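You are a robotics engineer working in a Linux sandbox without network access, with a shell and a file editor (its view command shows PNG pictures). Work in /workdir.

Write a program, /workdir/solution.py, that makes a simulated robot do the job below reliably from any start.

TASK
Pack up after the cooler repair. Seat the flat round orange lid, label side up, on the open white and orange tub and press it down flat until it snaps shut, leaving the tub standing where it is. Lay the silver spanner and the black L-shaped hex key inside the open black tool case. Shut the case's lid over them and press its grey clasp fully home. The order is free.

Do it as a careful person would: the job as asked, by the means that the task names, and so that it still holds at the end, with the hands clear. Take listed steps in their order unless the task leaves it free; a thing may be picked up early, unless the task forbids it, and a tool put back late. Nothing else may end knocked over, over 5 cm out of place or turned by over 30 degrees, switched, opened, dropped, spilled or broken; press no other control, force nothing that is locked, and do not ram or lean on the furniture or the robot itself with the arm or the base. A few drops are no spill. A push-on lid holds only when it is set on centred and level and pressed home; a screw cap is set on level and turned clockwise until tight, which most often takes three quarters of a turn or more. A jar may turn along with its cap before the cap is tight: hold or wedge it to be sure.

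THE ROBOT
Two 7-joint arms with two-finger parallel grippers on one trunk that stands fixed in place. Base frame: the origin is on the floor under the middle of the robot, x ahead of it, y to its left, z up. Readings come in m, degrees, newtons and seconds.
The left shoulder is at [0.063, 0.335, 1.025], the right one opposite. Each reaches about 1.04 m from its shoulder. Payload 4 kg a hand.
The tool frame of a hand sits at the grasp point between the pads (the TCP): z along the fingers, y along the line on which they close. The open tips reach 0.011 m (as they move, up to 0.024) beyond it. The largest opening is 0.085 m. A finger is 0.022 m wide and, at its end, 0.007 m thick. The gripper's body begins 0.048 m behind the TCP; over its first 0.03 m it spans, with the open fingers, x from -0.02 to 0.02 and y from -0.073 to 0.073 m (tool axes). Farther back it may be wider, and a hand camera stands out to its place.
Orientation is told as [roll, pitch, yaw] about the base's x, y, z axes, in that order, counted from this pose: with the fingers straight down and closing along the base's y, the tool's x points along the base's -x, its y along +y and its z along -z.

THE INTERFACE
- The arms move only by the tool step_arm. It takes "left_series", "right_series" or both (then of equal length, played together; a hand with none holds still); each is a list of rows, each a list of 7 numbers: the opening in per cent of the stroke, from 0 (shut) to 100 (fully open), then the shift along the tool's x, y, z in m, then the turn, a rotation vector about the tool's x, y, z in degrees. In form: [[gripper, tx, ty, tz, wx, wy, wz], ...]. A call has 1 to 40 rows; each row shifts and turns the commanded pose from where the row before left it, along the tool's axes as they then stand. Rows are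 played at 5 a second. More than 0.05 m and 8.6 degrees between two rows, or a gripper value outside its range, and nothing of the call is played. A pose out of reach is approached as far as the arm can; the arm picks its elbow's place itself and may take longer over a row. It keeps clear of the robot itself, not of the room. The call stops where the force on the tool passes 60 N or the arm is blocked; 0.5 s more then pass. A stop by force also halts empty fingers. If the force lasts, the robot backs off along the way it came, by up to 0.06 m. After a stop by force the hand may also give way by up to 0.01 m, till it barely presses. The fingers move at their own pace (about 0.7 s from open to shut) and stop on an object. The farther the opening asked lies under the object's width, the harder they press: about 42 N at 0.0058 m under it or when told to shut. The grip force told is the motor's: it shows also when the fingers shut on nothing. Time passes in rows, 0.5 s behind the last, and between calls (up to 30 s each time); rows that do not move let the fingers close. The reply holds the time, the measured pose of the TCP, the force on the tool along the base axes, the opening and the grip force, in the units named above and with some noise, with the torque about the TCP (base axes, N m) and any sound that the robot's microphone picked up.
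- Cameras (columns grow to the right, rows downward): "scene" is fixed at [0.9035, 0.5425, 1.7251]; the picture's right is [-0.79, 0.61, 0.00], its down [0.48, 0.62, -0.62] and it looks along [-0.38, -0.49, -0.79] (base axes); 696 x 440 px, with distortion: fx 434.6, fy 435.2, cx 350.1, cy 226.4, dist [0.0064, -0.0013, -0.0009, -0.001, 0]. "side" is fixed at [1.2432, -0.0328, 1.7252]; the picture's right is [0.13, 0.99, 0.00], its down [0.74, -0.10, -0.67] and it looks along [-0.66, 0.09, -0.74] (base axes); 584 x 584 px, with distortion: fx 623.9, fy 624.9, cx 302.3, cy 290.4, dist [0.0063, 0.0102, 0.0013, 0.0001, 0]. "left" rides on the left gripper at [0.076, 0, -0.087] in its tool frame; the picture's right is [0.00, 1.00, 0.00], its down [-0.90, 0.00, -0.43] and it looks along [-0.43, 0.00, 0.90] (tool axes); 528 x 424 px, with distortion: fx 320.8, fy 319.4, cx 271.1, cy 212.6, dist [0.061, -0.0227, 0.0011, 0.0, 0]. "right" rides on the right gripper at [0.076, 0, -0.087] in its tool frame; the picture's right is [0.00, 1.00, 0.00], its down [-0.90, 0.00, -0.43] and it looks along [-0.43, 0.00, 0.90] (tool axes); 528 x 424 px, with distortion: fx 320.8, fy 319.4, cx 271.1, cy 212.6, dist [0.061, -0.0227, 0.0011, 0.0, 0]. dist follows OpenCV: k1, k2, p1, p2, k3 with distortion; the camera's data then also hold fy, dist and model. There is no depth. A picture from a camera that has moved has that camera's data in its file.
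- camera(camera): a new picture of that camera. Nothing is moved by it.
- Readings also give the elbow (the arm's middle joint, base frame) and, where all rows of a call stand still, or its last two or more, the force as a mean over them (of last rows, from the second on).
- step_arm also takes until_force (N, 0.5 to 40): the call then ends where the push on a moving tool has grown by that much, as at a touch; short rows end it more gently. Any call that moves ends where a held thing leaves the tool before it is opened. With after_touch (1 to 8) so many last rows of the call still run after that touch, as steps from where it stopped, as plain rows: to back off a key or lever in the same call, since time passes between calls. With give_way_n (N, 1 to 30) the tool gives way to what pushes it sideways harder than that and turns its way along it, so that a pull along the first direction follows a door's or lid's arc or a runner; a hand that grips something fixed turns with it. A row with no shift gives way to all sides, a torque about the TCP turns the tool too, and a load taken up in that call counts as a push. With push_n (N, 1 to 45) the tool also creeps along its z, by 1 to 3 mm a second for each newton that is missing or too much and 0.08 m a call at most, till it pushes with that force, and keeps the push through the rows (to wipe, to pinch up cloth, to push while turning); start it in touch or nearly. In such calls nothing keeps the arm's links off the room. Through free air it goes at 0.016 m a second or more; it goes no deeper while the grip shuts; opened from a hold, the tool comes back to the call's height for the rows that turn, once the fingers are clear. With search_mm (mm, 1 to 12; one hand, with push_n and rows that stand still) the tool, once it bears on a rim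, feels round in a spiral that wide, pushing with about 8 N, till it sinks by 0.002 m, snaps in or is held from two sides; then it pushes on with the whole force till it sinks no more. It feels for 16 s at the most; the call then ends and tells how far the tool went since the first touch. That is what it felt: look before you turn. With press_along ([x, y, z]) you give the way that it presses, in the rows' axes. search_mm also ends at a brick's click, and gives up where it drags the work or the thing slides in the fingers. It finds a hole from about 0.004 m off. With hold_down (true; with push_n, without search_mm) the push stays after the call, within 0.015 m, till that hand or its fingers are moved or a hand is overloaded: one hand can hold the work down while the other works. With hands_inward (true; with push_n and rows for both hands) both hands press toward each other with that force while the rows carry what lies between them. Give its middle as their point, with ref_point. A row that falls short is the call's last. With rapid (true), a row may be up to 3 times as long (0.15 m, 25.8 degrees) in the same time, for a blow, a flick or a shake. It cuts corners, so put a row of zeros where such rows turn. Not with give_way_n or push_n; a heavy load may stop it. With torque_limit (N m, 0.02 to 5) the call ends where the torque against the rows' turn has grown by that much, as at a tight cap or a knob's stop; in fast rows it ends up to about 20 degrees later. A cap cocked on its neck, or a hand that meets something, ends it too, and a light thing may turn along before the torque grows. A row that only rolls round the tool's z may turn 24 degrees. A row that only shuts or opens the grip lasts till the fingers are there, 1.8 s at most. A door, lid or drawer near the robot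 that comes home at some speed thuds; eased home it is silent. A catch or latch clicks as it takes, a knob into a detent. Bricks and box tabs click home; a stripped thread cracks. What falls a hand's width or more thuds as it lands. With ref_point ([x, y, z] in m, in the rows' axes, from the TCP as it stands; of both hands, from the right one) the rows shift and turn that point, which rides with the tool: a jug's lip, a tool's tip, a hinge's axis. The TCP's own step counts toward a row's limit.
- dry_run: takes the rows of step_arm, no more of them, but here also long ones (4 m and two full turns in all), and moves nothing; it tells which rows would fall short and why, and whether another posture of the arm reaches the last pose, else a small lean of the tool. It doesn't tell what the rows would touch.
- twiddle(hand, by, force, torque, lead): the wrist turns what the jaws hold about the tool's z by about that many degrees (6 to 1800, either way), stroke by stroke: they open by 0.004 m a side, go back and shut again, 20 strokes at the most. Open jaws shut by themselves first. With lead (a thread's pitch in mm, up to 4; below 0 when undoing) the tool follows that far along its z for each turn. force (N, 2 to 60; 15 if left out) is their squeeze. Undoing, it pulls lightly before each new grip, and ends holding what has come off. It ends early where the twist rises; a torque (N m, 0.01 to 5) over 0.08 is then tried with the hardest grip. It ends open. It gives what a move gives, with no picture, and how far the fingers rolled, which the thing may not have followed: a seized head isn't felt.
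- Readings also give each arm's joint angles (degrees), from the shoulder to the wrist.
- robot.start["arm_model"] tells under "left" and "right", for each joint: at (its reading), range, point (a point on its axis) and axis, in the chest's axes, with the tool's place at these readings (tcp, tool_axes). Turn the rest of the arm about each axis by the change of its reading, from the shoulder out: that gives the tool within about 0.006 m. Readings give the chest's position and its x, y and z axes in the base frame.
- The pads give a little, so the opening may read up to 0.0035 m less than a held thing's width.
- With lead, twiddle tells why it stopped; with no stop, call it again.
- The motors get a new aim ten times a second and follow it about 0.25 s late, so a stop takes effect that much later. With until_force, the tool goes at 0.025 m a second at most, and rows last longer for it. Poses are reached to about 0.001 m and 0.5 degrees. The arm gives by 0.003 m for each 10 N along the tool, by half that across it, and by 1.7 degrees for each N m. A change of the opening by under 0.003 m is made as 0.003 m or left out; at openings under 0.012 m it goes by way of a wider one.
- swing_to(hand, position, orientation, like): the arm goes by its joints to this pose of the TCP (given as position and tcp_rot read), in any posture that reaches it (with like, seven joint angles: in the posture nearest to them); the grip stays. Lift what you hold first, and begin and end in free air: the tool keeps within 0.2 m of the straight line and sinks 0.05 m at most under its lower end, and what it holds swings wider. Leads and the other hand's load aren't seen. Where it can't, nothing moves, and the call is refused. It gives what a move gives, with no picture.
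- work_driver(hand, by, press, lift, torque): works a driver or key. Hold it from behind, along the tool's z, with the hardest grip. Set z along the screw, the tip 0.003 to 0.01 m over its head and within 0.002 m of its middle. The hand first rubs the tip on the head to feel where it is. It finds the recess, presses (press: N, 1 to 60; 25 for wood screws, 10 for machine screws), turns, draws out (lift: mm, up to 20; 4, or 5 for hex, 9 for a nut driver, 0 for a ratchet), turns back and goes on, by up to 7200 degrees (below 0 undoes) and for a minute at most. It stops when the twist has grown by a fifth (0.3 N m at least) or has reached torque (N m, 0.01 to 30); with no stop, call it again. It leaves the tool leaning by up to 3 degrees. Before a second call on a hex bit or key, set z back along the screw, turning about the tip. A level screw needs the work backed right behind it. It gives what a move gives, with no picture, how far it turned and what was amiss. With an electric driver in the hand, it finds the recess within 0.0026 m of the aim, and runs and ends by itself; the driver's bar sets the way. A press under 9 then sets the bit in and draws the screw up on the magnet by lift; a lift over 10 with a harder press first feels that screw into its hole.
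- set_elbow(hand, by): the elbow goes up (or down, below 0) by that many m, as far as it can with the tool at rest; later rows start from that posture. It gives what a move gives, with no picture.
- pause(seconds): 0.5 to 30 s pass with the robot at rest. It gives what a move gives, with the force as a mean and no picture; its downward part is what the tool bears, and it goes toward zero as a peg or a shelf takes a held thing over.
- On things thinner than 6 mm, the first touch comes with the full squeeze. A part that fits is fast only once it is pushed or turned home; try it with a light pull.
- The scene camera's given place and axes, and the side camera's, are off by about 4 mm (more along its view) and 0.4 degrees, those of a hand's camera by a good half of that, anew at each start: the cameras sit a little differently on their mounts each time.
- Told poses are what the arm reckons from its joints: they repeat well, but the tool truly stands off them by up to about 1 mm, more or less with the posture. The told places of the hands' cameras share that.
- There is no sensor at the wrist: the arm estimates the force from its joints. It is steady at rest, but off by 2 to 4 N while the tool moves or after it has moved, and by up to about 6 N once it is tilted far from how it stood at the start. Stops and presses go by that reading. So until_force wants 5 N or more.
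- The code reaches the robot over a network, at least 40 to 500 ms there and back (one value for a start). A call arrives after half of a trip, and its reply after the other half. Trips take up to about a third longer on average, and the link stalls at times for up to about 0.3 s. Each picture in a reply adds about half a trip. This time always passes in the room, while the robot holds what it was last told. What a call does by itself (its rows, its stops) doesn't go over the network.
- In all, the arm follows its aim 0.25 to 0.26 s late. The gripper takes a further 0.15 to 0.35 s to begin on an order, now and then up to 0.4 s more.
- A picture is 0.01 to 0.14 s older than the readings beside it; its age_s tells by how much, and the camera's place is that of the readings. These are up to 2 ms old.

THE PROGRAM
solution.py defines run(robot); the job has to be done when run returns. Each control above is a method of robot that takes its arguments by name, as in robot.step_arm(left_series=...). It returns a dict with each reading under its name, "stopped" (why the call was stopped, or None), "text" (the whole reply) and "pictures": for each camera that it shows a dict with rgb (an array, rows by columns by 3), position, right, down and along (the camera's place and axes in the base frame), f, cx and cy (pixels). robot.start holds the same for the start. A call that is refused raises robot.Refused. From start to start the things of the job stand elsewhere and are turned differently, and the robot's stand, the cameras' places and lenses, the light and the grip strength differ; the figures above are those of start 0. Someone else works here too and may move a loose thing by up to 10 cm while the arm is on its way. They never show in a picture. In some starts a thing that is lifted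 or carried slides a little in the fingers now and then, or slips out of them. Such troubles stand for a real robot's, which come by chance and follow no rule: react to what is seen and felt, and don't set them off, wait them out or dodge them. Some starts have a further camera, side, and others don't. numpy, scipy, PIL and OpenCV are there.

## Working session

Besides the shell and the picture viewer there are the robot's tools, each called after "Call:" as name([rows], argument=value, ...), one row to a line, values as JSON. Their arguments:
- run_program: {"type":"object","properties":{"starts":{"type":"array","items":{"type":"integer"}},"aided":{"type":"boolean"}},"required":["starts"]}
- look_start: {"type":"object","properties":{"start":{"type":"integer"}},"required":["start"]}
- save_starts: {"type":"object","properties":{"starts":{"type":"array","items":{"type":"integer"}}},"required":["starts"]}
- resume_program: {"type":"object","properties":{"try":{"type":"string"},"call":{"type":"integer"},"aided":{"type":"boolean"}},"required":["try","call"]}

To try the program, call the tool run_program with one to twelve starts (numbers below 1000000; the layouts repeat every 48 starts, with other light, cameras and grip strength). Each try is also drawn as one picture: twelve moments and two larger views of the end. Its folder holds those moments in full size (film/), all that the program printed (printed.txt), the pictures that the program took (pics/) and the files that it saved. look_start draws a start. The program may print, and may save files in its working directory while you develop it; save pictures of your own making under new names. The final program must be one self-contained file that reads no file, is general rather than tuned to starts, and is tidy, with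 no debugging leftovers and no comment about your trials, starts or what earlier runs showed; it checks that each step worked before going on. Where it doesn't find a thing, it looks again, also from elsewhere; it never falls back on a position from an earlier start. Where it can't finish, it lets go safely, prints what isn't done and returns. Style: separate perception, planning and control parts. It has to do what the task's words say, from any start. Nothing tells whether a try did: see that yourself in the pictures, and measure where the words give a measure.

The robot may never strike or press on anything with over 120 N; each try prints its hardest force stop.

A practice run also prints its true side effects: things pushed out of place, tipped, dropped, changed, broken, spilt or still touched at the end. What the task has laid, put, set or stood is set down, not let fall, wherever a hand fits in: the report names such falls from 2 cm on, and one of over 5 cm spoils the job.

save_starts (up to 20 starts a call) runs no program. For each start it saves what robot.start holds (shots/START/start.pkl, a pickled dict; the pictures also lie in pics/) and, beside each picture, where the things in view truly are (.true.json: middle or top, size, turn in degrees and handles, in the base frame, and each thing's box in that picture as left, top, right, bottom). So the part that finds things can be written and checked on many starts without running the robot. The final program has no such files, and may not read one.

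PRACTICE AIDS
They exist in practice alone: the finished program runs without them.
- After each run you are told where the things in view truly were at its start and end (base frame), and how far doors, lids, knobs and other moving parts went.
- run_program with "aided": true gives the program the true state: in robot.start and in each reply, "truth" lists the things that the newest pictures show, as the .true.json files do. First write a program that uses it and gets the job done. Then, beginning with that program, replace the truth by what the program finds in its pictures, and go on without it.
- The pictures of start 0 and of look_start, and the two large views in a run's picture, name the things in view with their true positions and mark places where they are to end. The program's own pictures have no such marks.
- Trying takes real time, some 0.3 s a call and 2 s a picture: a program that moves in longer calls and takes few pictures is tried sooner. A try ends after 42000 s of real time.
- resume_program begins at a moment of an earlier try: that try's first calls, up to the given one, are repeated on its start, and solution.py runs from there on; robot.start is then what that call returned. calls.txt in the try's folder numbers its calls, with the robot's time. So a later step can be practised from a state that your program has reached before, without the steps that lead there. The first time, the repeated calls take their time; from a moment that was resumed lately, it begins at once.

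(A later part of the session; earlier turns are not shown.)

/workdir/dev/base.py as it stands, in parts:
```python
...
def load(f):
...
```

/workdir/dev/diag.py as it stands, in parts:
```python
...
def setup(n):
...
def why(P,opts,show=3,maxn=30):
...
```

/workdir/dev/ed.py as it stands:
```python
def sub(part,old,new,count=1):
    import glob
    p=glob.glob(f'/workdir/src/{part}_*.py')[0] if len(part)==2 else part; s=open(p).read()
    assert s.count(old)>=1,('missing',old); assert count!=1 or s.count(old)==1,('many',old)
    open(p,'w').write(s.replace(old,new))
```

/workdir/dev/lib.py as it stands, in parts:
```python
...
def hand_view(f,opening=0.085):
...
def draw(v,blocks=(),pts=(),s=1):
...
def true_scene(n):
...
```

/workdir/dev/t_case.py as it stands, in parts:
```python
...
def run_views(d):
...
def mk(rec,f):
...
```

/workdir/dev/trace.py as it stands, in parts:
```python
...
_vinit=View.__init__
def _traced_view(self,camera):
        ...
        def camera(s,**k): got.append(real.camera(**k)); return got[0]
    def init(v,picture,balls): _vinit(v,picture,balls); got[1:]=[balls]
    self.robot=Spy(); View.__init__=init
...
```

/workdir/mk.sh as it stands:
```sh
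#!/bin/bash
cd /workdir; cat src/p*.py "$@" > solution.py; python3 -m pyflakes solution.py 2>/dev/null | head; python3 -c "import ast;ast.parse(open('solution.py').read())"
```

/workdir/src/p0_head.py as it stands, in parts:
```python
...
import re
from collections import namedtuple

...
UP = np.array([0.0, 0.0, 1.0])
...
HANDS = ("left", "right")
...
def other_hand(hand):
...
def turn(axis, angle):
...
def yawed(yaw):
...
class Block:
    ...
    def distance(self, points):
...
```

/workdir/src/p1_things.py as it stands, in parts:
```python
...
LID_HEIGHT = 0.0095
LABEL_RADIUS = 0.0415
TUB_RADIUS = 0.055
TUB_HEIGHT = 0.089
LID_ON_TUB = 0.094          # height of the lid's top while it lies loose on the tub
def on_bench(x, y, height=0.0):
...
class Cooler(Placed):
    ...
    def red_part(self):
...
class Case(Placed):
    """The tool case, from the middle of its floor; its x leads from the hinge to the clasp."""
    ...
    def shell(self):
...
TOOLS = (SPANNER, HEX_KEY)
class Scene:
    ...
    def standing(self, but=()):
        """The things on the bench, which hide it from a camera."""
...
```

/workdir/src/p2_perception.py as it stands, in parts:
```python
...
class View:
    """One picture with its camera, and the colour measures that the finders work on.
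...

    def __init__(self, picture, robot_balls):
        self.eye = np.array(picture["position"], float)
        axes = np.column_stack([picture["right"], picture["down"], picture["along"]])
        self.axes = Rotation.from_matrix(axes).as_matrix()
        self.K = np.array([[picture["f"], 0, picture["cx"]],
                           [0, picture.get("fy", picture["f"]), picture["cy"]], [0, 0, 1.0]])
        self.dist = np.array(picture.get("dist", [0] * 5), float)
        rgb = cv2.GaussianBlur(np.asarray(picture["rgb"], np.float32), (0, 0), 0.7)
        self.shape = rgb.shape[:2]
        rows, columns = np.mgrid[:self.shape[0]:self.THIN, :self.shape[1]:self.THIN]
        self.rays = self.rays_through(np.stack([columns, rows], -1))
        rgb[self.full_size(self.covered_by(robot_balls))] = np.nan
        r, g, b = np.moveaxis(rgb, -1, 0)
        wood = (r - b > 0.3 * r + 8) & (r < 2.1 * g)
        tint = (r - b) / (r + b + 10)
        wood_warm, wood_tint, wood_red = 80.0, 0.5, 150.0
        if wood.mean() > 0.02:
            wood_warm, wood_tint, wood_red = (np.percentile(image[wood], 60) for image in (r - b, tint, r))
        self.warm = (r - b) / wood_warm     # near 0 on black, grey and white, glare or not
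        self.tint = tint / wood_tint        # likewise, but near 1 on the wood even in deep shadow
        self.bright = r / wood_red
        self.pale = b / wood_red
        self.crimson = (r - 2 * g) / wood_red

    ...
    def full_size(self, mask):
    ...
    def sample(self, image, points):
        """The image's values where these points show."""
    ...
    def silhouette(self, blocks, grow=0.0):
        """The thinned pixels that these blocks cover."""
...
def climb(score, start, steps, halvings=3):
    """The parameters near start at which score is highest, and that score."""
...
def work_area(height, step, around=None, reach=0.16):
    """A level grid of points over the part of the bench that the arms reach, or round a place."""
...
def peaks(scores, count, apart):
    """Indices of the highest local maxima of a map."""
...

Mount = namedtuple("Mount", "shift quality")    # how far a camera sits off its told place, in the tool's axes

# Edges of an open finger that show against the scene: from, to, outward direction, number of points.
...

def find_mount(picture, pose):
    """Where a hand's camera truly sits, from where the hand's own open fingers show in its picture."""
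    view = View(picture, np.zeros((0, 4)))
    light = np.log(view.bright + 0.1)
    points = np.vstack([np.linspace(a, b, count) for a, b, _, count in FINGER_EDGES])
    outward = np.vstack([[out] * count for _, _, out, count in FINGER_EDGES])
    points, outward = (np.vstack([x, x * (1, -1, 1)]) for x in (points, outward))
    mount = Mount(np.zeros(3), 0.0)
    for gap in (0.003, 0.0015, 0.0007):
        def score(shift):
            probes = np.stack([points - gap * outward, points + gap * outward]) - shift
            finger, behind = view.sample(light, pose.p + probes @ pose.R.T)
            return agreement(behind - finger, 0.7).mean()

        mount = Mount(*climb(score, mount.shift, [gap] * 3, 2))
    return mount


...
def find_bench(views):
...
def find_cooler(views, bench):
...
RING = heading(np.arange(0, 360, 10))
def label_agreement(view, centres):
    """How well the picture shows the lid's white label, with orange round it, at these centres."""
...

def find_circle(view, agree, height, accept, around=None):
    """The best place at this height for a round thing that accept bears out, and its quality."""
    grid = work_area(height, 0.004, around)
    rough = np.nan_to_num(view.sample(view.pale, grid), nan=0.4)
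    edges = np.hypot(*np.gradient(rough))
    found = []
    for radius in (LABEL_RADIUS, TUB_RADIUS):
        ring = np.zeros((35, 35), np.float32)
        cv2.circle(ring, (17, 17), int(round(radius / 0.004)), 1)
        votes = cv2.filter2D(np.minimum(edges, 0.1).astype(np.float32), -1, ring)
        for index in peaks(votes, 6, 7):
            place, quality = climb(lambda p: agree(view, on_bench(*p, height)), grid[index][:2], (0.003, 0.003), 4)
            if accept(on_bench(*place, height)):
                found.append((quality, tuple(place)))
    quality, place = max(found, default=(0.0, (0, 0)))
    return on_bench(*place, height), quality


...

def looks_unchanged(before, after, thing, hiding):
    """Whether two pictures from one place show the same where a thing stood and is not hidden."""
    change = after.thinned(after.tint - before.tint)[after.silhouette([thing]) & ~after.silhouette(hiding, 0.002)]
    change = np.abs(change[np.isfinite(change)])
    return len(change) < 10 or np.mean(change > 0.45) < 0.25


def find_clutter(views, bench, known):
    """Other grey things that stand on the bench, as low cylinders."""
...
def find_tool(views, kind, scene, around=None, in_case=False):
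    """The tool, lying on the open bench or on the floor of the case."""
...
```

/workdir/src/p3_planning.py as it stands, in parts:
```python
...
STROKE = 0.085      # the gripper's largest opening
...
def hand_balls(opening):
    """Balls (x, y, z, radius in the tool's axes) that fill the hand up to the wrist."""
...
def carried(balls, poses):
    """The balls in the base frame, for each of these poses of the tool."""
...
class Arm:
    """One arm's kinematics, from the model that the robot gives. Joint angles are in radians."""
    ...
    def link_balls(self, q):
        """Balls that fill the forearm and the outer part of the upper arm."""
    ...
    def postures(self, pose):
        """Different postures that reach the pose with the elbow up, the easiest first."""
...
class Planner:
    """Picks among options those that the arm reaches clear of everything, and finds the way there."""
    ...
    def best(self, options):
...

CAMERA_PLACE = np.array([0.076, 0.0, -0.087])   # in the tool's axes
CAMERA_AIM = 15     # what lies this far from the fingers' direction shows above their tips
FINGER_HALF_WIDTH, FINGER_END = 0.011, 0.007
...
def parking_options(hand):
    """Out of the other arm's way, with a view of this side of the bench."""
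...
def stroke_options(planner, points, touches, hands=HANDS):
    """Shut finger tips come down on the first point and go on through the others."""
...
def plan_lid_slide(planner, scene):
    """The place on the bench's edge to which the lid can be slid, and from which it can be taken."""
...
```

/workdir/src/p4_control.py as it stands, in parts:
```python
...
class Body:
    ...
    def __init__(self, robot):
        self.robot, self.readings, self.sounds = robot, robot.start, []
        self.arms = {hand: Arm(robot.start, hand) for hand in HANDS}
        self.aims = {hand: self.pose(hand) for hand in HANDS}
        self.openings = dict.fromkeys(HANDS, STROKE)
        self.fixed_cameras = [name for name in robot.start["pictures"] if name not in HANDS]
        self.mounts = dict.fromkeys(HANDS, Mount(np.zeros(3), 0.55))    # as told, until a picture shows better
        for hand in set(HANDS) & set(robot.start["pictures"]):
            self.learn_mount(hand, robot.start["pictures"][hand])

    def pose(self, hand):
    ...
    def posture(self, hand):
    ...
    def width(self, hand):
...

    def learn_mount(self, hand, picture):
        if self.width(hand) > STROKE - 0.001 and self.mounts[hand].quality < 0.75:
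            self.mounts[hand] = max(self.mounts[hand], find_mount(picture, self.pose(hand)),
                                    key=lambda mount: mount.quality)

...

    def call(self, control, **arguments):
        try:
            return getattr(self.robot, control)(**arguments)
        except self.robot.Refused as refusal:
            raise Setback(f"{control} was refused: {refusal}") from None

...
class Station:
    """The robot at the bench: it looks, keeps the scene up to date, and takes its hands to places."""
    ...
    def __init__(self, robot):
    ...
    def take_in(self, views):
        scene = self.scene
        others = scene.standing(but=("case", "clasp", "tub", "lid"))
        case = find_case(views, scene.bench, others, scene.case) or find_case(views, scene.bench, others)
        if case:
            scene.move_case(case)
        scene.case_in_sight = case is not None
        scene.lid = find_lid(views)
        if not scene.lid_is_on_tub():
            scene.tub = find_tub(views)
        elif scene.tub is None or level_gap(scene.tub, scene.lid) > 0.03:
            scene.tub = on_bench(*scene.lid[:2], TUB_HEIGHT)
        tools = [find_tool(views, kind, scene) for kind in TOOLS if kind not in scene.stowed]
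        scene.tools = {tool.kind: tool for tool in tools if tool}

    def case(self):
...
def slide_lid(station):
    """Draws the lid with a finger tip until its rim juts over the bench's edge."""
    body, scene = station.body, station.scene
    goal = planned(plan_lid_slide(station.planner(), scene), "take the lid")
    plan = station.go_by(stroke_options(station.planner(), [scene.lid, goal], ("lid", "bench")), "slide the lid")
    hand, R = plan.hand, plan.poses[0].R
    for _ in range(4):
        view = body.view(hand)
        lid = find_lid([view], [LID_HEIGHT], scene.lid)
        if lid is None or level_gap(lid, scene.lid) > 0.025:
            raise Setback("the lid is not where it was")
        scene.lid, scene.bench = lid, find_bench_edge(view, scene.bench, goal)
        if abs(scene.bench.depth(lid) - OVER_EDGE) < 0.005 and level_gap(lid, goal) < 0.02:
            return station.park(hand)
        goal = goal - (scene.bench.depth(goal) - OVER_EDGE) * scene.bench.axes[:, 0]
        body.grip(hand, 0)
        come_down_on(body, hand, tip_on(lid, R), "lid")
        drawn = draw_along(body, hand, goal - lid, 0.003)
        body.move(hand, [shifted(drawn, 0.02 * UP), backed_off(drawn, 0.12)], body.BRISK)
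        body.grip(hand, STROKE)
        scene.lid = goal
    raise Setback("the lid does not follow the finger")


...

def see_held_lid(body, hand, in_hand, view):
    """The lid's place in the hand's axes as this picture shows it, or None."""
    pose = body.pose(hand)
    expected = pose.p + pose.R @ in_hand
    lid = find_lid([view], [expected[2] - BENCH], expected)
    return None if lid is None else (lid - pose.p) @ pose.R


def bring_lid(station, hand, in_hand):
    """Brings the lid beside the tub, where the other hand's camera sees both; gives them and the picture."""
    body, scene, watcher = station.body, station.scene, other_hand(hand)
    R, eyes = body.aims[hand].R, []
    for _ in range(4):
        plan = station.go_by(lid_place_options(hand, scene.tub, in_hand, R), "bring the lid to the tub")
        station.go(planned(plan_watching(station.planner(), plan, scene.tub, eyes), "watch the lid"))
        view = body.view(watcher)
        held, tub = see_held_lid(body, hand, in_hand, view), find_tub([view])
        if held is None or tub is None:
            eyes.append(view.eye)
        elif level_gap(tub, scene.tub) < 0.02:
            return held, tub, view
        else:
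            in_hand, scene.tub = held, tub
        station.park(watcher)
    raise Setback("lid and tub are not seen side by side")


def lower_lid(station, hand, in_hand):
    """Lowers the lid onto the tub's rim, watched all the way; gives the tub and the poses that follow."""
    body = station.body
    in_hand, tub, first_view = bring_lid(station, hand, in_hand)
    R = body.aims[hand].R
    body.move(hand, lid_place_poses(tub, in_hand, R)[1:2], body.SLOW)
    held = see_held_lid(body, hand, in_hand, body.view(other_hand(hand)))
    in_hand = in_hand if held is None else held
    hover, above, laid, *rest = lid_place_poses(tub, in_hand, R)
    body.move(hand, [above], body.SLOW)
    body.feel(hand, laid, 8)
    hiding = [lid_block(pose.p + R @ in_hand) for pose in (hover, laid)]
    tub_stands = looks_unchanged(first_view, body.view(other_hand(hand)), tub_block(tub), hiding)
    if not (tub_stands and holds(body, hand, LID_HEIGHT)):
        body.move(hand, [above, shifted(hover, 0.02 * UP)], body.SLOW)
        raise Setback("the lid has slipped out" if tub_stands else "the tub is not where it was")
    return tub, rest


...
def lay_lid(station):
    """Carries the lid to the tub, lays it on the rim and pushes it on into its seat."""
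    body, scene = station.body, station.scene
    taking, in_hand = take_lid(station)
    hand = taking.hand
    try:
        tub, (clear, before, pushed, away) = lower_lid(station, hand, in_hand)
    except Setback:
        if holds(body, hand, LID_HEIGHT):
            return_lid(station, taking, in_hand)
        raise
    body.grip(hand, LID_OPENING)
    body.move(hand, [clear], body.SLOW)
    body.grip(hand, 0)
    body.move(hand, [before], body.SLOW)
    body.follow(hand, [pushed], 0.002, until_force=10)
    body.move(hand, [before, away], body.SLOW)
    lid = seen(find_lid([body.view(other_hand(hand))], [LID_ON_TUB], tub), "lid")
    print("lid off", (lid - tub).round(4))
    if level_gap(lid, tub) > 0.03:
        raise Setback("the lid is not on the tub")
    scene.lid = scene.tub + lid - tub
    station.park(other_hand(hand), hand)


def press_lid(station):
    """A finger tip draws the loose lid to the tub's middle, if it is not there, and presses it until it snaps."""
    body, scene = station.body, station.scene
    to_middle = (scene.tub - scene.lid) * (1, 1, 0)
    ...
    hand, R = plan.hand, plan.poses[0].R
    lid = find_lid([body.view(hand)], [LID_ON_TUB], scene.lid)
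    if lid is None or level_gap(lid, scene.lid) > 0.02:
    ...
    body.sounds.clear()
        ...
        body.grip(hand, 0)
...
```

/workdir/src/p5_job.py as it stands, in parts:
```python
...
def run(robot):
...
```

```bash
cd /workdir && python3 - <<'EOF'
exec(open('/workdir/dev/ed.py').read())
sub('p3','''CAMERA_PLACE = np.array([0.076, 0.0, -0.087])   # in the tool's axes
''','')
sub('p2','''Mount = namedtuple("Mount", "shift quality")    # how far a camera sits off its told place, in the tool's axes
''','''CAMERA_PLACE = np.array([0.076, 0.0, -0.086])   # as told, in the tool's axes
CAMERA_AXES = turn((0, 1, 0), -25.5) @ yawed(90)

Mount = namedtuple("Mount", "shift quality")    # how far a camera sits off its told place, in its own axes
''')
sub('p2','''def find_mount(picture, pose):''','''def find_mount(picture):''')
sub('p2','''    points, outward = (np.vstack([x, x * (1, -1, 1)]) for x in (points, outward))
''','''    points, outward = (np.vstack([x, x * (1, -1, 1)]) @ CAMERA_AXES for x in (points - CAMERA_PLACE, outward))
''')
sub('p2','''view.sample(light, pose.p + probes @ pose.R.T)''','''view.sample(light, view.eye + probes @ view.axes.T)''')
sub('p2','''    def __init__(self, picture, robot_balls):
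        self.eye = np.array(picture["position"], float)
        axes = np.column_stack([picture["right"], picture["down"], picture["along"]])
        self.axes = Rotation.from_matrix(axes).as_matrix()
''','''    def __init__(self, picture, robot_balls=np.zeros((0, 4)), shift=np.zeros(3)):
        axes = np.column_stack([picture["right"], picture["down"], picture["along"]])
        self.axes = Rotation.from_matrix(axes).as_matrix()
        self.eye = picture["position"] + self.axes @ shift
''')
sub('p2',"view = View(picture, np.zeros((0, 4)))","view = View(picture)")
sub('p4','''        self.mounts = dict.fromkeys(HANDS, Mount(np.zeros(3), 0.55))    # as told, until a picture shows better
        for hand in set(HANDS) & set(robot.start["pictures"]):
            self.learn_mount(hand, robot.start["pictures"][hand])
''','''        self.mounts = defaultdict(lambda: Mount(np.zeros(3), 0.55))     # as told, until a picture shows better
        for camera, picture in robot.start["pictures"].items():
            self.learn_mount(camera, picture)
''')
s=open('/workdir/src/p4_control.py').read()
a=s.index('    def learn_mount('); b=s.index('    def call(self')
s=s[:a]+'''    def learn_mount(self, camera, picture):
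        if camera in HANDS and self.width(camera) > STROKE - 0.001 and self.mounts[camera].quality < 0.75:
            self.mounts[camera] = max(self.mounts[camera], find_mount(picture), key=lambda mount: mount.quality)

    def view(self, camera):
        picture = self.call("camera", camera=camera)["pictures"][camera]
        self.learn_mount(camera, picture)
        balls = [carried(hand_balls(self.width(hand)), [self.pose(hand)])[0] for hand in HANDS]
        balls += [self.arms[hand].link_balls(self.posture(hand)) for hand in HANDS]
        return View(picture, np.vstack(balls), self.mounts[camera].shift)

'''+s[b:]
open('/workdir/src/p4_control.py','w').write(s)
sub('p0','from collections import namedtuple','from collections import defaultdict, namedtuple')
sub('dev/trace.py',"def init(v,picture,balls): _vinit(v,picture,balls); got[1:]=[balls]","def init(v,picture,*a): _vinit(v,picture,*a); got[1:]=a[:1]")
EOF
./mk.sh dev/trace.py; cat > /tmp/t.py <<'EOF'
exec(open('/workdir/dev/lib.py').read())
print(CAMERA_AXES.T.round(3)); O=[]
for n in range(36):
    st=pickle.load(open(f'/workdir/shots/{n}/start.pkl','rb'))
    for h in HANDS:
        m=find_mount(st['pictures'][h])
        if m.quality>0.55: O.append(CAMERA_AXES@m.shift*1000)
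print(len(O),np.mean(O,0),np.std(O,0),np.abs(O).max(0))
EOF
python3 /tmp/t.py
```

```text
[[ 0.     1.     0.   ]
 [-0.903  0.    -0.431]
 [-0.431  0.     0.903]]
66 [ 0.441201    0.11628788 -0.32757473] [1.91161151 1.51343411 2.90286879] [5.008989   3.725      8.25108674]
```

Call:
run_program(starts=[2], aided=true)

```text
start 2: the program ran to its end; ended at 291 s after 170 calls; force stops 0; side effects: none; picture: runs/026_start2/film.png
truly, at the start (base frame, m): hand cleaner tub middle [0.616, 0.463, 0.925], turned 3.0 degrees; spanner middle [0.845, -0.46, 0.883], turned -165.0 degrees; tool case top [0.579, -0.092, 0.884], turned -10.0 degrees; hex key middle [0.77, -0.318, 0.882], turned 138.0 degrees; tool case lid middle [0.474, -0.073, 1.01], turned to 92.1 degrees (shut 0.0, open 105.0); tool case clasp middle [0.695, -0.113, 0.889], turned to 75.0 degrees (shut 0.0, open 75.0); lid middle [0.57, 0.27, 0.885], turned -90.0 degrees; tool case middle [0.579, -0.11, 0.893], turned -10.0 degrees
truly, at the end (base frame, m): hand cleaner tub middle [0.616, 0.463, 0.925], turned 3.0 degrees; spanner middle [0.599, -0.09, 0.887], turned -74.0 degrees; tool case top [0.578, -0.094, 0.884], turned -11.0 degrees; hex key middle [0.562, -0.138, 0.886], turned 107.0 degrees; tool case lid middle [0.578, -0.095, 0.91], turned to -0.0 degrees (shut 0.0, open 105.0); tool case clasp middle [0.686, -0.115, 0.905], turned to 0.0 degrees (shut 0.0, open 75.0)
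truly, parts that move: tool case lid turns from 0 (shut) to 105 (open) degrees: 92.1 at the start, -0 to 92.3 on the way, -0 at the end; tool case clasp turns from 0 (shut) to 75 (open) degrees: 75 at the start, -0 to 75 on the way, 0 at the end; cooler latch turns from 0 (shut) to 90 (open) degrees: -0 at the start, -0 to -0 on the way, -0 at the end; cooler lid turns from 0 (shut) to 100 (open) degrees: -0 at the start, -0 to -0 on the way, -0 at the end; plain end carrying handle turns from 0 (shut) to 168 (open) degrees: -0 at the start, -0 to -0 on the way, -0 at the end
setback: the spanner is not in the fingers
in case: spanner [0.004 0.001 0.   ]
in case: hex key [0.002 0.002 0.   ]
clasp force 31
setback: no way to slide the lid
setback: no way to slide the lid
setback: no way to slide the lid
setback: no way to slide the lid
setback: no way to slide the lid
setback: no way to slide the lid
setback: no way to slide the lid
setback: no way to slide the lid
setback: no way to slide the lid
setback: no way to slide the lid
setback: no way to slide the lid
setback: no way to slide the lid
setback: no way to slide the lid
setback: no way to slide the lid
not done: the lid is not snapped onto the tub
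```

```bash
cd /workdir && grep -n "pick_tool" runs/026_start2/trace.txt | head -9 | cut -c1-200; tail -22 runs/026_start2/trace.txt | cut -c1-160 | head -12; cat > /tmp/t.py <<'EOF'
exec(open('/workdir/dev/diag.py').read())
for n in range(36):
    sc,arms,Q=setup(n); Q={h:arms[h].postures(parking_options(h)[0].poses[0])[0] for h in HANDS}
    sc.case.opening=0; P=Planner(arms,sc,Q); goal=plan_lid_slide(P,sc)
    o=lambda: stroke_options(P,[sc.lid,goal],("lid","bench")); b=P.best(o()); b2=P.best(stroke_options(P,[sc.tub+0.005*UP],("lid","tub")))
    print(n,b and (b.hand,round(b.cost,2)),b2 and (b2.hand,round(b2.cost,2)),end=' | ')
    if not b: why(P,list(o()))
EOF
python3 /tmp/t.py
```

```text
25:10 VIEW 3 right pick_tool<transfer_tool<stow_tool 
27:11 31 grip<pick_tool<transfer_tool r [0.7919, -0.4696, 1.0067] F [0.1, 0.5, 0.0] w 0.0304   
28:12 33 move<pick_tool<transfer_tool r [0.8231, -0.4615, 0.9227] F [0.3, 0.9, 0.5] w 0.0304    | spanner [[0.796 -0.428 0.883] -165.0 1]
29:13 34 move<pick_tool<transfer_tool r [0.823, -0.4629, 0.9263] F [0.7, 1.1, 0.2] w 0.0304    | spanner [[0.782 -0.418 0.883] -164.0 1]
30:14 36 feel<pick_tool<transfer_tool r [0.8304, -0.4612, 0.9071] F [-1.0, 0.0, 0.8] w 0.0304    | ng handle [[1.001 -0.047 0.942] -0.0]
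31:15 36 pick_tool<transfer_tool<stow_tool r [0.8303, -0.4614, 0.9066] F [-2.4, 0.4, 4.5] w 0.0304   
32:16 38 grip<pick_tool<transfer_tool r [0.8303, -0.4613, 0.907] F [-0.5, 0.9, 4.3] w 0.0   
33:17 40 move<pick_tool<transfer_tool r [0.8303, -0.4612, 0.9365] F [-0.1, 0.1, -1.0] w 0.0   
49:26 VIEW 6 right pick_tool<transfer_tool<stow_tool 
134 VIEW 46 right glance<carry_out 
      find_case [ 0.5784 -0.0965] -9.8 0 0.7s
      find_lid [0.5716 0.2691 0.8895] 0.5s
      find_tub [0.6181 0.4621 0.969 ] 0.1s
      plan_lid_grip right 0.76 {} 2.3s
      plan_lid_slide [0.5075 0.2691 0.8895] 2.3s
      find_mount [-1.3  0.3  1.2] 0.56 0.0s
135 VIEW 47 left glance<carry_out 
136 VIEW 48 right glance<carry_out 
      find_case [ 0.5779 -0.0965] -9.7 0 0.7s
      find_lid [0.5716 0.2691 0.8895] 0.5s
      find_tub [0.6181 0.4621 0.969 ] 0.1s
0 ('left', np.float64(0.0)) ('left', np.float64(0.76)) | 1 ('left', np.float64(0.01)) ('left', np.float64(0.24)) | 2 ('left', np.float64(0.01)) ('left', np.float64(0.06)) | 3 ('left', np.float64(0.0)) ('left', np.float64(0.44)) | 4 ('left', np.float64(0.0)) ('left', np.float64(0.5)) | 5 ('left', np.float64(0.0)) ('left', np.float64(0.24)) | 6 ('left', np.float64(0.01)) ('left', np.float64(0.01)) | 7 ('left', np.float64(0.24)) ('left', np.float64(0.24)) | 8 ('left', np.float64(0.01)) ('left', np.float64(0.01)) | 9 ('left', np.float64(0.01)) ('left', np.float64(0.23)) | 10 ('left', np.float64(0.01)) ('left', np.float64(0.05)) | 11 ('left', np.float64(0.0)) ('left', np.float64(0.03)) | 12 ('left', np.float64(0.01)) ('left', np.float64(0.63)) | 13 ('left', np.float64(0.01)) ('left', np.float64(0.18)) | 14 ('left', np.float64(0.01)) ('left', np.float64(0.27)) | 15 ('left', np.float64(0.01)) ('left', np.float64(0.06)) | 16 ('left', np.float64(0.01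)) ('left', np.float64(0.05)) | 17 ('left', np.float64(0.0)) ('left', np.float64(0.0)) | 18 ('left', np.float64(0.01)) ('left', np.float64(0.06)) | 19 ('left', np.float64(0.0)) ('left', np.float64(0.3)) | 20 ('left', np.float64(0.01)) ('left', np.float64(0.0)) | 21 ('left', np.float64(0.01)) ('left', np.float64(0.24)) | 22 ('left', np.float64(0.01)) ('left', np.float64(0.24)) | 23 ('left', np.float64(0.0)) ('left', np.float64(0.0)) | 24 ('left', np.float64(0.01)) ('left', np.float64(0.24)) | 25 ('left', np.float64(0.01)) ('left', np.float64(0.04)) | 26 ('left', np.float64(0.01)) ('left', np.float64(0.91)) | 27 ('left', np.float64(0.01)) ('left', np.float64(0.45)) | 28 ('left', np.float64(0.01)) ('left', np.float64(0.63)) | 29 ('left', np.float64(0.05)) ('left', np.float64(0.0)) | 30 ('left', np.float64(0.19)) ('left', np.float64(0.24)) | 31 ('left', np.float64(0.01)) ('left', np.float64(0.24)) | 32 ('left', np.float64(0.0)) ('left', np.float64(0.24)) | 33 ('left', np.float64(0.23)) ('left', np.float64(0.33)) | 34 ('left', np.float64(0.01)) ('left', np.float64(0.45)) | 35 ('left', np.float64(0.01)) ('left', np.float64(0.24)) | 
```

```bash
cd /workdir && cat >> dev/trace.py <<'EOF'
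def _plain(x):
    if isinstance(x,(Placed,Block,Scene)): return ('obj',type(x).__name__,_plain(vars(x)))
    if isinstance(x,ToolKind): return ('kind',x.name)
    if isinstance(x,dict): return ('dict',[(_plain(k),_plain(v)) for k,v in x.items()])
    if isinstance(x,list): return [_plain(v) for v in x]
    return x
_withdraw=Station.withdraw; _dumps=[]
def _traced_withdraw(self):
    print('      SETBACK',len(_dumps),_sys.exc_info()[1],file=_log,flush=True)
    _dumps.append((_plain(self.scene),{h:self.body.posture(h) for h in HANDS})); _pickle.dump(_dumps,open('scenes.pkl','wb')); _withdraw(self)
Station.withdraw=_traced_withdraw
EOF
cat >> dev/diag.py <<'EOF'
def unplain(x):
    if isinstance(x,tuple) and x[0]=='obj': o=object.__new__(globals()[x[1]]); vars(o).update(unplain(x[2])); return o
    if isinstance(x,tuple) and x[0]=='kind': return {k.name:k for k in TOOLS}[x[1]]
    if isinstance(x,tuple) and x[0]=='dict': return {unplain(k):unplain(v) for k,v in x[1]}
    if isinstance(x,list): return [unplain(v) for v in x]
    return x
def dumped(run,i):
    sc,Q=pickle.load(open(f'/workdir/runs/{run}/scenes.pkl','rb'))[i]; sc=unplain(sc); st=pickle.load(open(f'/workdir/shots/{int(run.split("start")[1])%48}/start.pkl','rb'))
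    return sc,Planner({h:Arm(st,h) for h in HANDS},sc,Q)
EOF
cat > /tmp/t.py <<'EOF'
exec(open('/workdir/dev/t_case.py').read().split("if __name__")[0])
exec(open('/workdir/dev/diag.py').read())
R=run_views('runs/026_start2'); V=[mk(*r) for r in R[:3]]; sc,arms,Q=setup(2); Q={h:arms[h].postures(parking_options(h)[0].poses[0])[0] for h in HANDS}
sc.bench=find_bench(V); sc.cooler=find_cooler(V,sc.bench); sc.clutter=find_clutter(V,sc.bench,sc.standing()); print(sc.bench.origin,sc.bench.yaw,[(b.centre.round(2),round(b.radius,2)) for b in sc.clutter])
sc.case=Case(0.578,-0.0965,-9.7,0); P=Planner(arms,sc,Q); why(P,list(stroke_options(P,[sc.lid,np.array([0.5075,0.2691,0.8895])],("lid","bench"))))
cv2.imwrite('tmp/m1.png',np.hstack([draw(v,sc.clutter) for v in V]))
EOF
python3 /tmp/t.py; sed -n 1,24p runs/026_start2/trace.txt | grep find_ | cut -c1-150
```

```text
[0.4795 0.602  0.88  ] 0.0 [(array([0.99, 0.36, 0.9 ]), 0.08), (array([ 0.97, -0.78,  0.9 ]), 0.06)]
   {'far': 20, 'OK': 30} least stretch 0.341
      find_mount [-2.6 -3.   2.9] 0.61 0.0s
      find_mount [-3.1 -0.1 -3.2] 0.56 0.0s
      find_mount [-1.3  0.4  1.4] 0.55 0.0s
      find_mount [-2.4 -2.7  1.1] 0.52 0.0s
      find_mount [-0.9  1.6 -0.4] 0.46 0.0s
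      find_bench [0.4795 0.602 ] 0.0  0.2s
      find_cooler [ 1.0866 -0.3376] 15.8  0.2s
      find_case [ 0.5804 -0.094 ] -9.9 92.0 1.0s
      find_lid [ 0.9399 -0.1309  0.8895] 0.7s
      find_tub [0.6185 0.4646 0.969 ] 0.2s
      find_tool [ 0.8318 -0.4625] 11.2  0.3s
      find_tool [ 0.776  -0.3035] 138.0  0.5s
      find_clutter [<<run_path>.Block object at 0x7f4ec4609c50>, <<run_path>.Block object at 0x7f4e 0.0s
      find_mount [-2.4 -2.7  1.6] 0.87 0.0s
```

```bash
cd /workdir && ls runs | cut -d_ -f1 | uniq -c | tr '\n' ' '; cat > /tmp/t.py <<'EOF'
exec(open('/workdir/dev/t_case.py').read().split("if __name__")[0])
R=run_views('runs/026_start2'); V=[mk(*r) for r in R[:3]]
for v in V:
    for h in(LID_HEIGHT,LID_ON_TUB):
        print(h,*[np.round(x,3) for x in find_circle(v,label_agreement,h,lambda c:True)], np.round(label_agreement(v,on_bench(0.57,0.27,LID_HEIGHT)),2))
cv2.imwrite('tmp/m1.png',np.hstack([draw(v) for v in V]))
EOF
python3 /tmp/t.py
```

```text
      1 003       1 004       1 005       1 006       1 007       1 008       1 009       1 010       1 011       1 012       1 013       4 014      12 015       2 016       1 017       1 018       2 019       2 020       4 021       1 022       1 023       4 024       8 025       1 026 0.0095 [ 1.054 -0.064  0.89 ] 0.361 0.85
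0.094 [0.553 0.283 0.974] 0.606 0.85
0.0095 [ 0.94  -0.131  0.89 ] 0.776 0.0
0.094 [ 0.869 -0.169  0.974] 0.522 0.0
0.0095 [0.572 0.273 0.89 ] 0.722 0.64
0.094 [0.55  0.232 0.974] 0.628 0.64
```

View /workdir/tmp/m1.png

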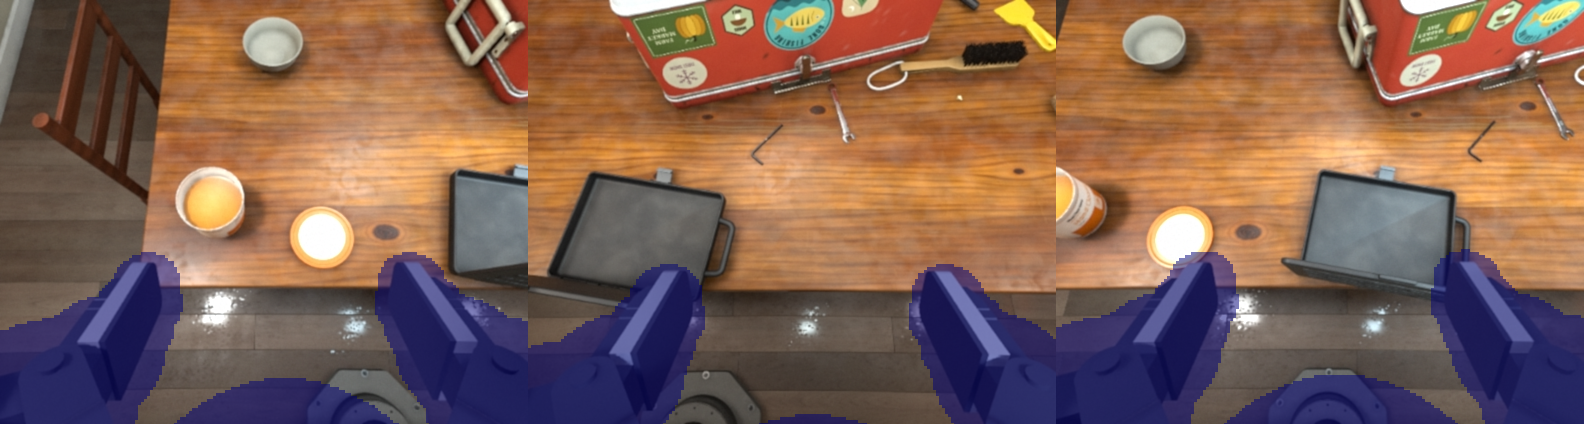

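```bash
cd /workdir && python3 - <<'EOF'
exec(open('/workdir/dev/ed.py').read())
s=open('/workdir/src/p2_perception.py').read()
a=s.index('def find_circle('); b=s.index('def looks_unchanged(')
new='''def find_circle(view, agree, radius, height, accept, around=None):
    """The best place at this height for a round thing that accept bears out, and its quality."""
    step = 0.004
    grid = work_area(height, step, around)
    edges = np.nan_to_num(np.hypot(*np.gradient(view.sample(view.pale, grid))))
    ring = cv2.circle(np.zeros((35, 35), np.float32), (17, 17), int(round(radius / step)), 1)
    votes = cv2.filter2D(np.minimum(edges, 0.1).astype(np.float32), -1, ring)
    found = [(on_bench(0, 0, height), 0.0)]
    for centre in itertools.islice(filter(accept, (grid[index] for index in peaks(votes, 80, 5))), 6):
        place, quality = climb(lambda p: agree(view, on_bench(*p, height)), centre[:2], (0.003, 0.003), 4)
        if accept(on_bench(*place, height)):
            found.append((on_bench(*place, height), quality))
    return max(found, key=lambda sighting: sighting[1])


def disc_mean(view, image, centre, radii):
    values = view.sample(image, centre + RING * np.reshape(radii, (-1, 1, 1)))
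    return np.nanmean(values) if np.isfinite(values).mean() > 0.4 else np.nan


def has_room(scene, centre):
    """Whether a tub or lid can stand here; the cooler has round stickers."""
    return scene.cooler is None or scene.cooler.red_part().distance(centre) > 0.045


def best_sighting(sightings, least):
    thing, quality = max(sightings, key=lambda sighting: sighting[1])
    return thing if quality > least else None


def find_lid(views, scene, heights=(LID_HEIGHT, LID_ON_TUB), around=None):
    """The middle of the orange lid's top, at that of these heights over the bench which fits its size."""
    def sighting(view, height):
        def accept(centre):
            return (has_room(scene, centre)
                    and disc_mean(view, view.pale, centre, [0.02, 0.03]) > 0.7
                    and disc_mean(view, view.warm, centre, [0.02, 0.03]) < 0.6
                    and disc_mean(view, view.warm, centre, [0.047, 0.052]) > 0.55)

        return find_circle(view, label_agreement, LABEL_RADIUS, height, accept, around)

    return best_sighting(itertools.starmap(sighting, itertools.product(views, heights)), 0.45)


def find_tub(views, scene):
    """The middle of the open tub's rim."""
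    def sighting(view):
        def accept(centre):
            return (has_room(scene, centre)
                    and disc_mean(view, view.warm, centre, [0.015, 0.025, 0.035]) > 0.5
                    and disc_mean(view, view.bright, centre, [0.015, 0.03, 0.045]) > 0.95)

        return find_circle(view, rim_agreement, TUB_RADIUS, TUB_HEIGHT, accept)

    return best_sighting(map(sighting, views), 0.45)


'''
open('/workdir/src/p2_perception.py','w').write(s[:a]+new+s[b:])
sub('p4','find_lid(views)','find_lid(views, scene)')
sub('p4','find_tub(views)','find_tub(views, scene)')
sub('p4','find_lid([view], [LID_HEIGHT]','find_lid([view], scene, [LID_HEIGHT]')
sub('p4','''def see_held_lid(body, hand, in_hand, view):''','''def see_held_lid(station, hand, in_hand, view):''')
sub('p4','''    pose = body.pose(hand)
    expected = pose.p + pose.R @ in_hand
    lid = find_lid([view], [''','''    pose = station.body.pose(hand)
    expected = pose.p + pose.R @ in_hand
    lid = find_lid([view], station.scene, [''')
sub('p4','see_held_lid(body, hand, in_hand, view), find_tub([view])','see_held_lid(station, hand, in_hand, view), find_tub([view], scene)')
sub('p4','see_held_lid(body, hand, in_hand, body','see_held_lid(station, hand, in_hand, body')
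sub('p4','find_lid([body.view(other_hand(hand))], [','find_lid([body.view(other_hand(hand))], scene, [')
sub('p4','find_lid([body.view(hand)], [','find_lid([body.view(hand)], scene, [')
sub('p4','''        tools = [find_tool(views, kind, scene) for kind in TOOLS if kind not in scene.stowed]
''','''        known = scene.standing()
        scene.clutter = [block for block in scene.clutter if all(thing.distance(block.centre) > 0.02 for thing in known)]
        tools = [find_tool(views, kind, scene) for kind in TOOLS if kind not in scene.stowed]
''')
EOF
cat > dev/t_round.py <<'EOF'
exec(open('/workdir/dev/t_case.py').read().split("if __name__")[0])
# single-view detection of lid and tub in all recorded far views where they lie untouched
S={'lid':[], 'tub':[]}; t0=time.time()
for d in sorted(glob.glob('runs/015_start*')+glob.glob('runs/02[14-9]_start*')+glob.glob('runs/0[3-9]?_start*')):
    n=int(d.split('start')[1])
    if n>35 or len(sys.argv)>1 and d[5:8]<sys.argv[1]: continue
    _,sc=true_scene(n); F=[f for f in sorted(glob.glob(d+'/pics/*t.png')) if '000_' not in f][:3]
    for f in F:
        v=hand_view(f)
        for name,true,found in(('lid',sc.lid,find_lid([v],sc)),('tub',sc.tub,find_tub([v],sc))):
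            vis=np.isfinite(v.sample(v.warm,true+0.05*RING)).mean(); hid=v.full_size(v.silhouette(sc.case.shell())); vis-=np.nansum(v.sample(hid*1.0,true+0.05*RING))/36
            e=None if found is None else np.linalg.norm(found-true)
            if vis>0.9 and e is None or e is not None and e>0.018: print(f[5:],name,'vis %.2f'%vis,None if e is None else found.round(3),true.round(3))
            elif e is not None: S[name].append(e)
print({k:(len(v),np.mean(v).round(4)) for k,v in S.items()},time.time()-t0)
EOF
python3 dev/t_round.py
```

```text
021_start0/pics/007_left.png tub vis 1.00 None [0.891 0.255 0.969]
024_start0/pics/007_left.png tub vis 1.00 None [0.891 0.255 0.969]
{'lid': (44, np.float64(0.0033)), 'tub': (41, np.float64(0.0028))} 11.830258131027222
```

```bash
cd /workdir && ./mk.sh dev/trace.py
```

```text
(no output)
```

Call:
run_program(starts=[2,3], aided=true)

```text
start 2: the program ran to its end; ended at 311 s after 184 calls; force stops 0; side effects: none; picture: runs/027_start2/film.png
truly, at the start (base frame, m): hand cleaner tub middle [0.616, 0.463, 0.925], turned 3.0 degrees; spanner middle [0.845, -0.46, 0.883], turned -165.0 degrees; tool case top [0.579, -0.092, 0.884], turned -10.0 degrees; hex key middle [0.77, -0.318, 0.882], turned 138.0 degrees; tool case lid middle [0.474, -0.073, 1.01], turned to 92.1 degrees (shut 0.0, open 105.0); tool case clasp middle [0.695, -0.113, 0.889], turned to 75.0 degrees (shut 0.0, open 75.0); lid middle [0.57, 0.27, 0.885], turned -90.0 degrees; tool case middle [0.579, -0.11, 0.893], turned -10.0 degrees
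truly, at the end (base frame, m): hand cleaner tub middle [0.616, 0.463, 0.925], turned 4.0 degrees; spanner middle [0.552, -0.036, 0.887], turned -126.0 degrees; tool case top [0.578, -0.095, 0.884], turned -11.0 degrees; hex key middle [0.631, -0.156, 0.886], turned -118.0 degrees; tool case lid middle [0.578, -0.095, 0.91], turned to -0.0 degrees (shut 0.0, open 105.0); tool case clasp middle [0.686, -0.116, 0.905], turned to 0.0 degrees (shut 0.0, open 75.0); lid middle [0.616, 0.463, 0.968], turned -77.0 degrees
truly, parts that move: tool case lid turns from 0 (shut) to 105 (open) degrees: 92.1 at the start, -0 to 92.2 on the way, -0 at the end; tool case clasp turns from 0 (shut) to 75 (open) degrees: 75 at the start, -0 to 75 on the way, 0 at the end; cooler latch turns from 0 (shut) to 90 (open) degrees: -0 at the start, -0 to -0 on the way, -0 at the end; cooler lid turns from 0 (shut) to 100 (open) degrees: -0 at the start, -0 to -0 on the way, -0 at the end; plain end carrying handle turns from 0 (shut) to 168 (open) degrees: -0 at the start, -0 to -0 on the way, -0 at the end
in case: spanner [0.009 0.015 0.   ]
in case: hex key [ 0.    -0.006  0.   ]
clasp force 38
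lid off [-0.0009 -0.0015  0.005 ]
pressed 22 ['snap']
done

start 3: the program ran to its end; ended at 653 s after 516 calls; force stops 0; side effects: case key on the floor; case key was dropped, not set down; picture: runs/027_start3/film.png
truly, at the start (base frame, m): hand cleaner tub middle [0.75, 0.282, 0.925], turned 104.0 degrees; spanner middle [0.771, -0.16, 0.883], turned 15.0 degrees; tool case top [0.592, 0.042, 0.884], turned 80.0 degrees; hex key middle [0.626, -0.305, 0.882], turned 28.0 degrees; tool case lid middle [0.574, -0.063, 1.01], turned to 92.1 degrees (shut 0.0, open 105.0); tool case clasp middle [0.612, 0.158, 0.889], turned to 75.0 degrees (shut 0.0, open 75.0); tool case middle [0.61, 0.042, 0.893], turned 80.0 degrees; lid middle [0.57, 0.32, 0.885], turned -90.0 degrees
truly, at the end (base frame, m): hand cleaner tub middle [0.75, 0.282, 0.925], turned 104.0 degrees; spanner middle [0.609, 0.058, 0.887], turned 16.0 degrees; tool case top [0.592, 0.042, 0.884], turned 80.0 degrees; hex key middle [0.501, -0.025, 0.002], turned -20.0 degrees; tool case lid middle [0.573, -0.063, 1.01], turned to 92.2 degrees (shut 0.0, open 105.0); tool case clasp middle [0.612, 0.158, 0.889], turned to 75.0 degrees (shut 0.0, open 75.0)
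truly, parts that move: tool case lid turns from 0 (shut) to 105 (open) degrees: 92.1 at the start, 92.1 to 92.2 on the way, 92.2 at the end; tool case clasp turns from 0 (shut) to 75 (open) degrees: 75 at the start, 75 to 75 on the way, 75 at the end; cooler latch turns from 0 (shut) to 90 (open) degrees: -0 at the start, -0 to -0 on the way, -0 at the end; plain end carrying handle turns from 0 (shut) to 168 (open) degrees: -0 at the start, -0 to -0 on the way, -0 at the end; cooler lid turns from 0 (shut) to 100 (open) degrees: -0 at the start, -0 to -0 on the way, -0 at the end
in case: spanner [ 0.001 -0.002  0.   ]
setback: the right arm was stopped: stopped (right hand): the held thing left the tool; the commanded pose is now the measured one
setback: the right arm was stopped: stopped (right hand): the held thing left the tool; the commanded pose is now the measured one
setback: the hex key is not seen
setback: the right hand was stopped: stopped in row 5 (right hand): the held thing left the tool; the commanded pose is now the measured one
setback: the hex key is not seen
setback: the hex key is not seen
setback: the hex key is not seen
lid off [-0.0007  0.0004  0.005 ]
pressed 22 ['snap']
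setback: the hex key is not seen
setback: the hex key is not seen
setback: the hex key is not seen
setback: the hex key is not seen
setback: the hex key is not seen
setback: the hex key is not seen
setback: the hex key is not seen
not done: the hex key is not in the case; the case is not shut and clasped
```

```bash
cd /workdir && grep -v "find_case\|find_lid\|find_tub\|glance\|find_mount" runs/027_start3/trace.txt | sed -n '38,125p' | grep -n "pick_tool\|left the tool\|swing\|SETBACK\|plan_tool\|hex key\|lay_tool" | sed 's/<transfer_tool//; s/<stow_tool//; s/<travel<go//; s/; the comman[a-z ]*//' | cut -c1-200; grep -n "lay_tool\|pick_tool" runs/027_start2/trace.txt | head -16 | cut -c1-200
```

```text
1:      plan_tool_transfer right 0.01 {'lean': 0, 'side': 1} 1.5s
3:32 VIEW 8 right pick_tool 
5:33 78 grip<pick_tool r [0.6411, -0.3132, 1.0144] F [0.4, -0.8, 0.1] w 0.0244   
6:34 80 move<pick_tool r [0.6393, -0.313, 0.9236] F [0.9, 0.3, 0.7] w 0.0244   
7:35 82 feel<pick_tool r [0.6395, -0.3132, 0.9039] F [1.0, -0.4, 1.3] w 0.0244   
8:36 83 pick_tool r [0.6397, -0.3132, 0.9038] F [-0.4, -0.5, 5.7] w 0.0244   
9:37 85 grip<pick_tool r [0.6398, -0.3123, 0.904] F [0.3, 0.7, 6.1] w 0.006    | hex key [[0.625 -0.303 0.883] 28.0 0]
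10:38 87 move<pick_tool r [0.6396, -0.3133, 0.9343] F [1.3, -0.6, -1.9] w 0.006    | hex key [[0.624 -0.304 0.913] 28.0 0]
11:39 89 move<pick_tool r [0.6398, -0.3132, 1.0144] F [0.5, -1.8, -1.0] w 0.0    | hex key [[0.628 -0.311 0.988] 34.0 91]
12:40 90 swing r [0.6399, -0.3131, 1.0141] F [0.3, -1.5, -1.3] w 0.0 stopped (right hand): the held thing left the tool['heard: thud']  | hex key [[0.64 -0.345 0.882] -63.0 180]
13:      SETBACK 0 the right arm was stopped: stopped (right hand): the held thing left the tool
17:      plan_tool_transfer right 0.02 {'lean': 0, 'side': 1} 1.8s
19:46 VIEW 11 right pick_tool 
21:47 104 grip<pick_tool r [0.6577, -0.3423, 1.0143] F [0.6, 0.6, -0.6] w 0.024   
22:48 106 move<pick_tool r [0.6562, -0.344, 0.9237] F [0.8, -0.7, 0.2] w 0.024   
23:49 108 feel<pick_tool r [0.6562, -0.3443, 0.9038] F [0.4, -1.6, 0.9] w 0.024   
24:50 109 pick_tool r [0.6566, -0.3443, 0.9037] F [-0.7, -1.5, 4.8] w 0.024   
25:51 111 grip<pick_tool r [0.6566, -0.3449, 0.904] F [-0.6, -1.7, 5.8] w 0.006   
26:52 113 move<pick_tool r [0.6557, -0.3442, 0.9349] F [0.6, -1.3, -0.8] w 0.006    | hex key [[0.639 -0.345 0.913] -63.0 180]
27:53 114 move<pick_tool r [0.6561, -0.3446, 1.0144] F [0.7, -0.5, -1.2] w 0.006    | hex key [[0.64 -0.345 0.993] -63.0 180]
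28:54 118 swing r [0.5567, -0.1403, 1.2088] F [-1.3, 1.4, 2.2] w 0.0 stopped (right hand): the held thing left the tool['heard: thud']  | hex key [[0.52 -0.138 0.882] 74.0 0]
29:      SETBACK 1 the right arm was stopped: stopped (right hand): the held thing left the tool
38:      SETBACK 2 the hex key is not seen
58:      plan_tool_transfer right 0.60 {'lean': 22, 'side': -1} 1.9s
60:81 VIEW 24 right pick_tool 
62:82 174 grip<pick_tool r [0.529, -0.1725, 1.0084] F [1.1, 0.8, 1.5] w 0.024   
63:83 176 move<pick_tool r [0.5344, -0.1445, 0.9248] F [0.5, 0.6, 2.3] w 0.024   
64:84 178 feel<pick_tool r [0.5361, -0.1374, 0.9066] F [0.2, 0.5, 1.8] w 0.024   
65:85 179 pick_tool r [0.5366, -0.1378, 0.9062] F [-2.0, -0.4, 8.4] w 0.024   
66:86 181 grip<pick_tool r [0.5363, -0.137, 0.9064] F [-1.7, -0.1, 7.6] w 0.006   
67:87 182 move<pick_tool r [0.5367, -0.1374, 0.9357] F [-0.1, 1.0, 0.8] w 0.006    | hex key [[0.52 -0.139 0.912] 74.0 0]
68:88 184 move<pick_tool r [0.5251, -0.1764, 1.0078] F [-0.4, 0.8, -0.3] w 0.0 stopped in row 5 (right hand): the held thing left the tool; the comma   | hex key [[0.399 -0.234 0.283] -35.0 76]
69:      SETBACK 3 the right hand was stopped: stopped in row 5 (right hand): the held thing left the tool
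70:89 187 grip r [0.5251, -0.1764, 1.0077] F [-0.4, 0.8, -0.3] w 0.0853    | hex key [[0.501 -0.025 0.002] -20.0 0]
77:      SETBACK 4 the hex key is not seen
24:9 VIEW 3 right pick_tool<transfer_tool<stow_tool 
26:10 30 grip<pick_tool<transfer_tool r [0.7922, -0.47, 1.0087] F [-0.4, 0.1, -1.8] w 0.0304   
27:11 32 move<pick_tool<transfer_tool r [0.8246, -0.4612, 0.9253] F [-0.3, 0.0, 0.1] w 0.0304   
28:12 34 feel<pick_tool<transfer_tool r [0.832, -0.4607, 0.9065] F [-0.3, 0.7, 2.7] w 0.0304    | ng handle [[1.001 -0.047 0.942] -0.0]
29:13 35 pick_tool<transfer_tool<stow_tool r [0.832, -0.4606, 0.9064] F [-1.5, 0.7, 5.9] w 0.0304   
30:14 37 grip<pick_tool<transfer_tool r [0.8326, -0.4598, 0.9072] F [-1.2, 2.1, 5.9] w 0.0121    | spanner [[0.845 -0.458 0.883] -166.0 1]
31:15 38 move<pick_tool<transfer_tool r [0.8312, -0.461, 0.9362] F [0.2, 0.4, -3.1] w 0.0121    | spanner [[0.843 -0.459 0.912] -166.0 1]
32:16 40 move<pick_tool<transfer_tool r [0.7924, -0.4682, 1.0075] F [-0.3, 0.2, -0.2] w 0.0121    | spanner [[0.804 -0.466 0.984] -166.0 1]
36:19 48 move<lay_tool<transfer_tool r [0.5984, -0.0807, 0.9305] F [0.3, 0.3, -1.9] w 0.0121    | spanner [[0.606 -0.071 0.907] -121.0 1]
37:20 50 feel<lay_tool<transfer_tool r [0.5984, -0.081, 0.9109] F [1.0, 1.0, 1.8] w 0.0121    | spanner [[0.606 -0.071 0.887] -121.0 1]
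38:21 52 grip<lay_tool<transfer_tool r [0.5983, -0.081, 0.9109] F [0.7, 0.9, 0.9] w 0.0301    | spanner [[0.606 -0.071 0.887] -122.0 1] |  case lid [[0.474 -0.073 1.01] 92.2]
39:22 54 move<lay_tool<transfer_tool r [0.5794, -0.1081, 1.0349] F [0.9, 0.8, -0.9] w 0.0301   
53:29 VIEW 8 right pick_tool<transfer_tool<stow_tool 
55:30 67 grip<pick_tool<transfer_tool r [0.7458, -0.2783, 1.0085] F [1.3, 1.9, 0.1] w 0.0236   
56:31 69 move<pick_tool<transfer_tool r [0.7715, -0.3008, 0.9254] F [-0.9, 1.2, 0.7] w 0.0236   
57:32 71 feel<pick_tool<transfer_tool r [0.7768, -0.306, 0.907] F [-1.2, 2.1, 1.8] w 0.0236   
```

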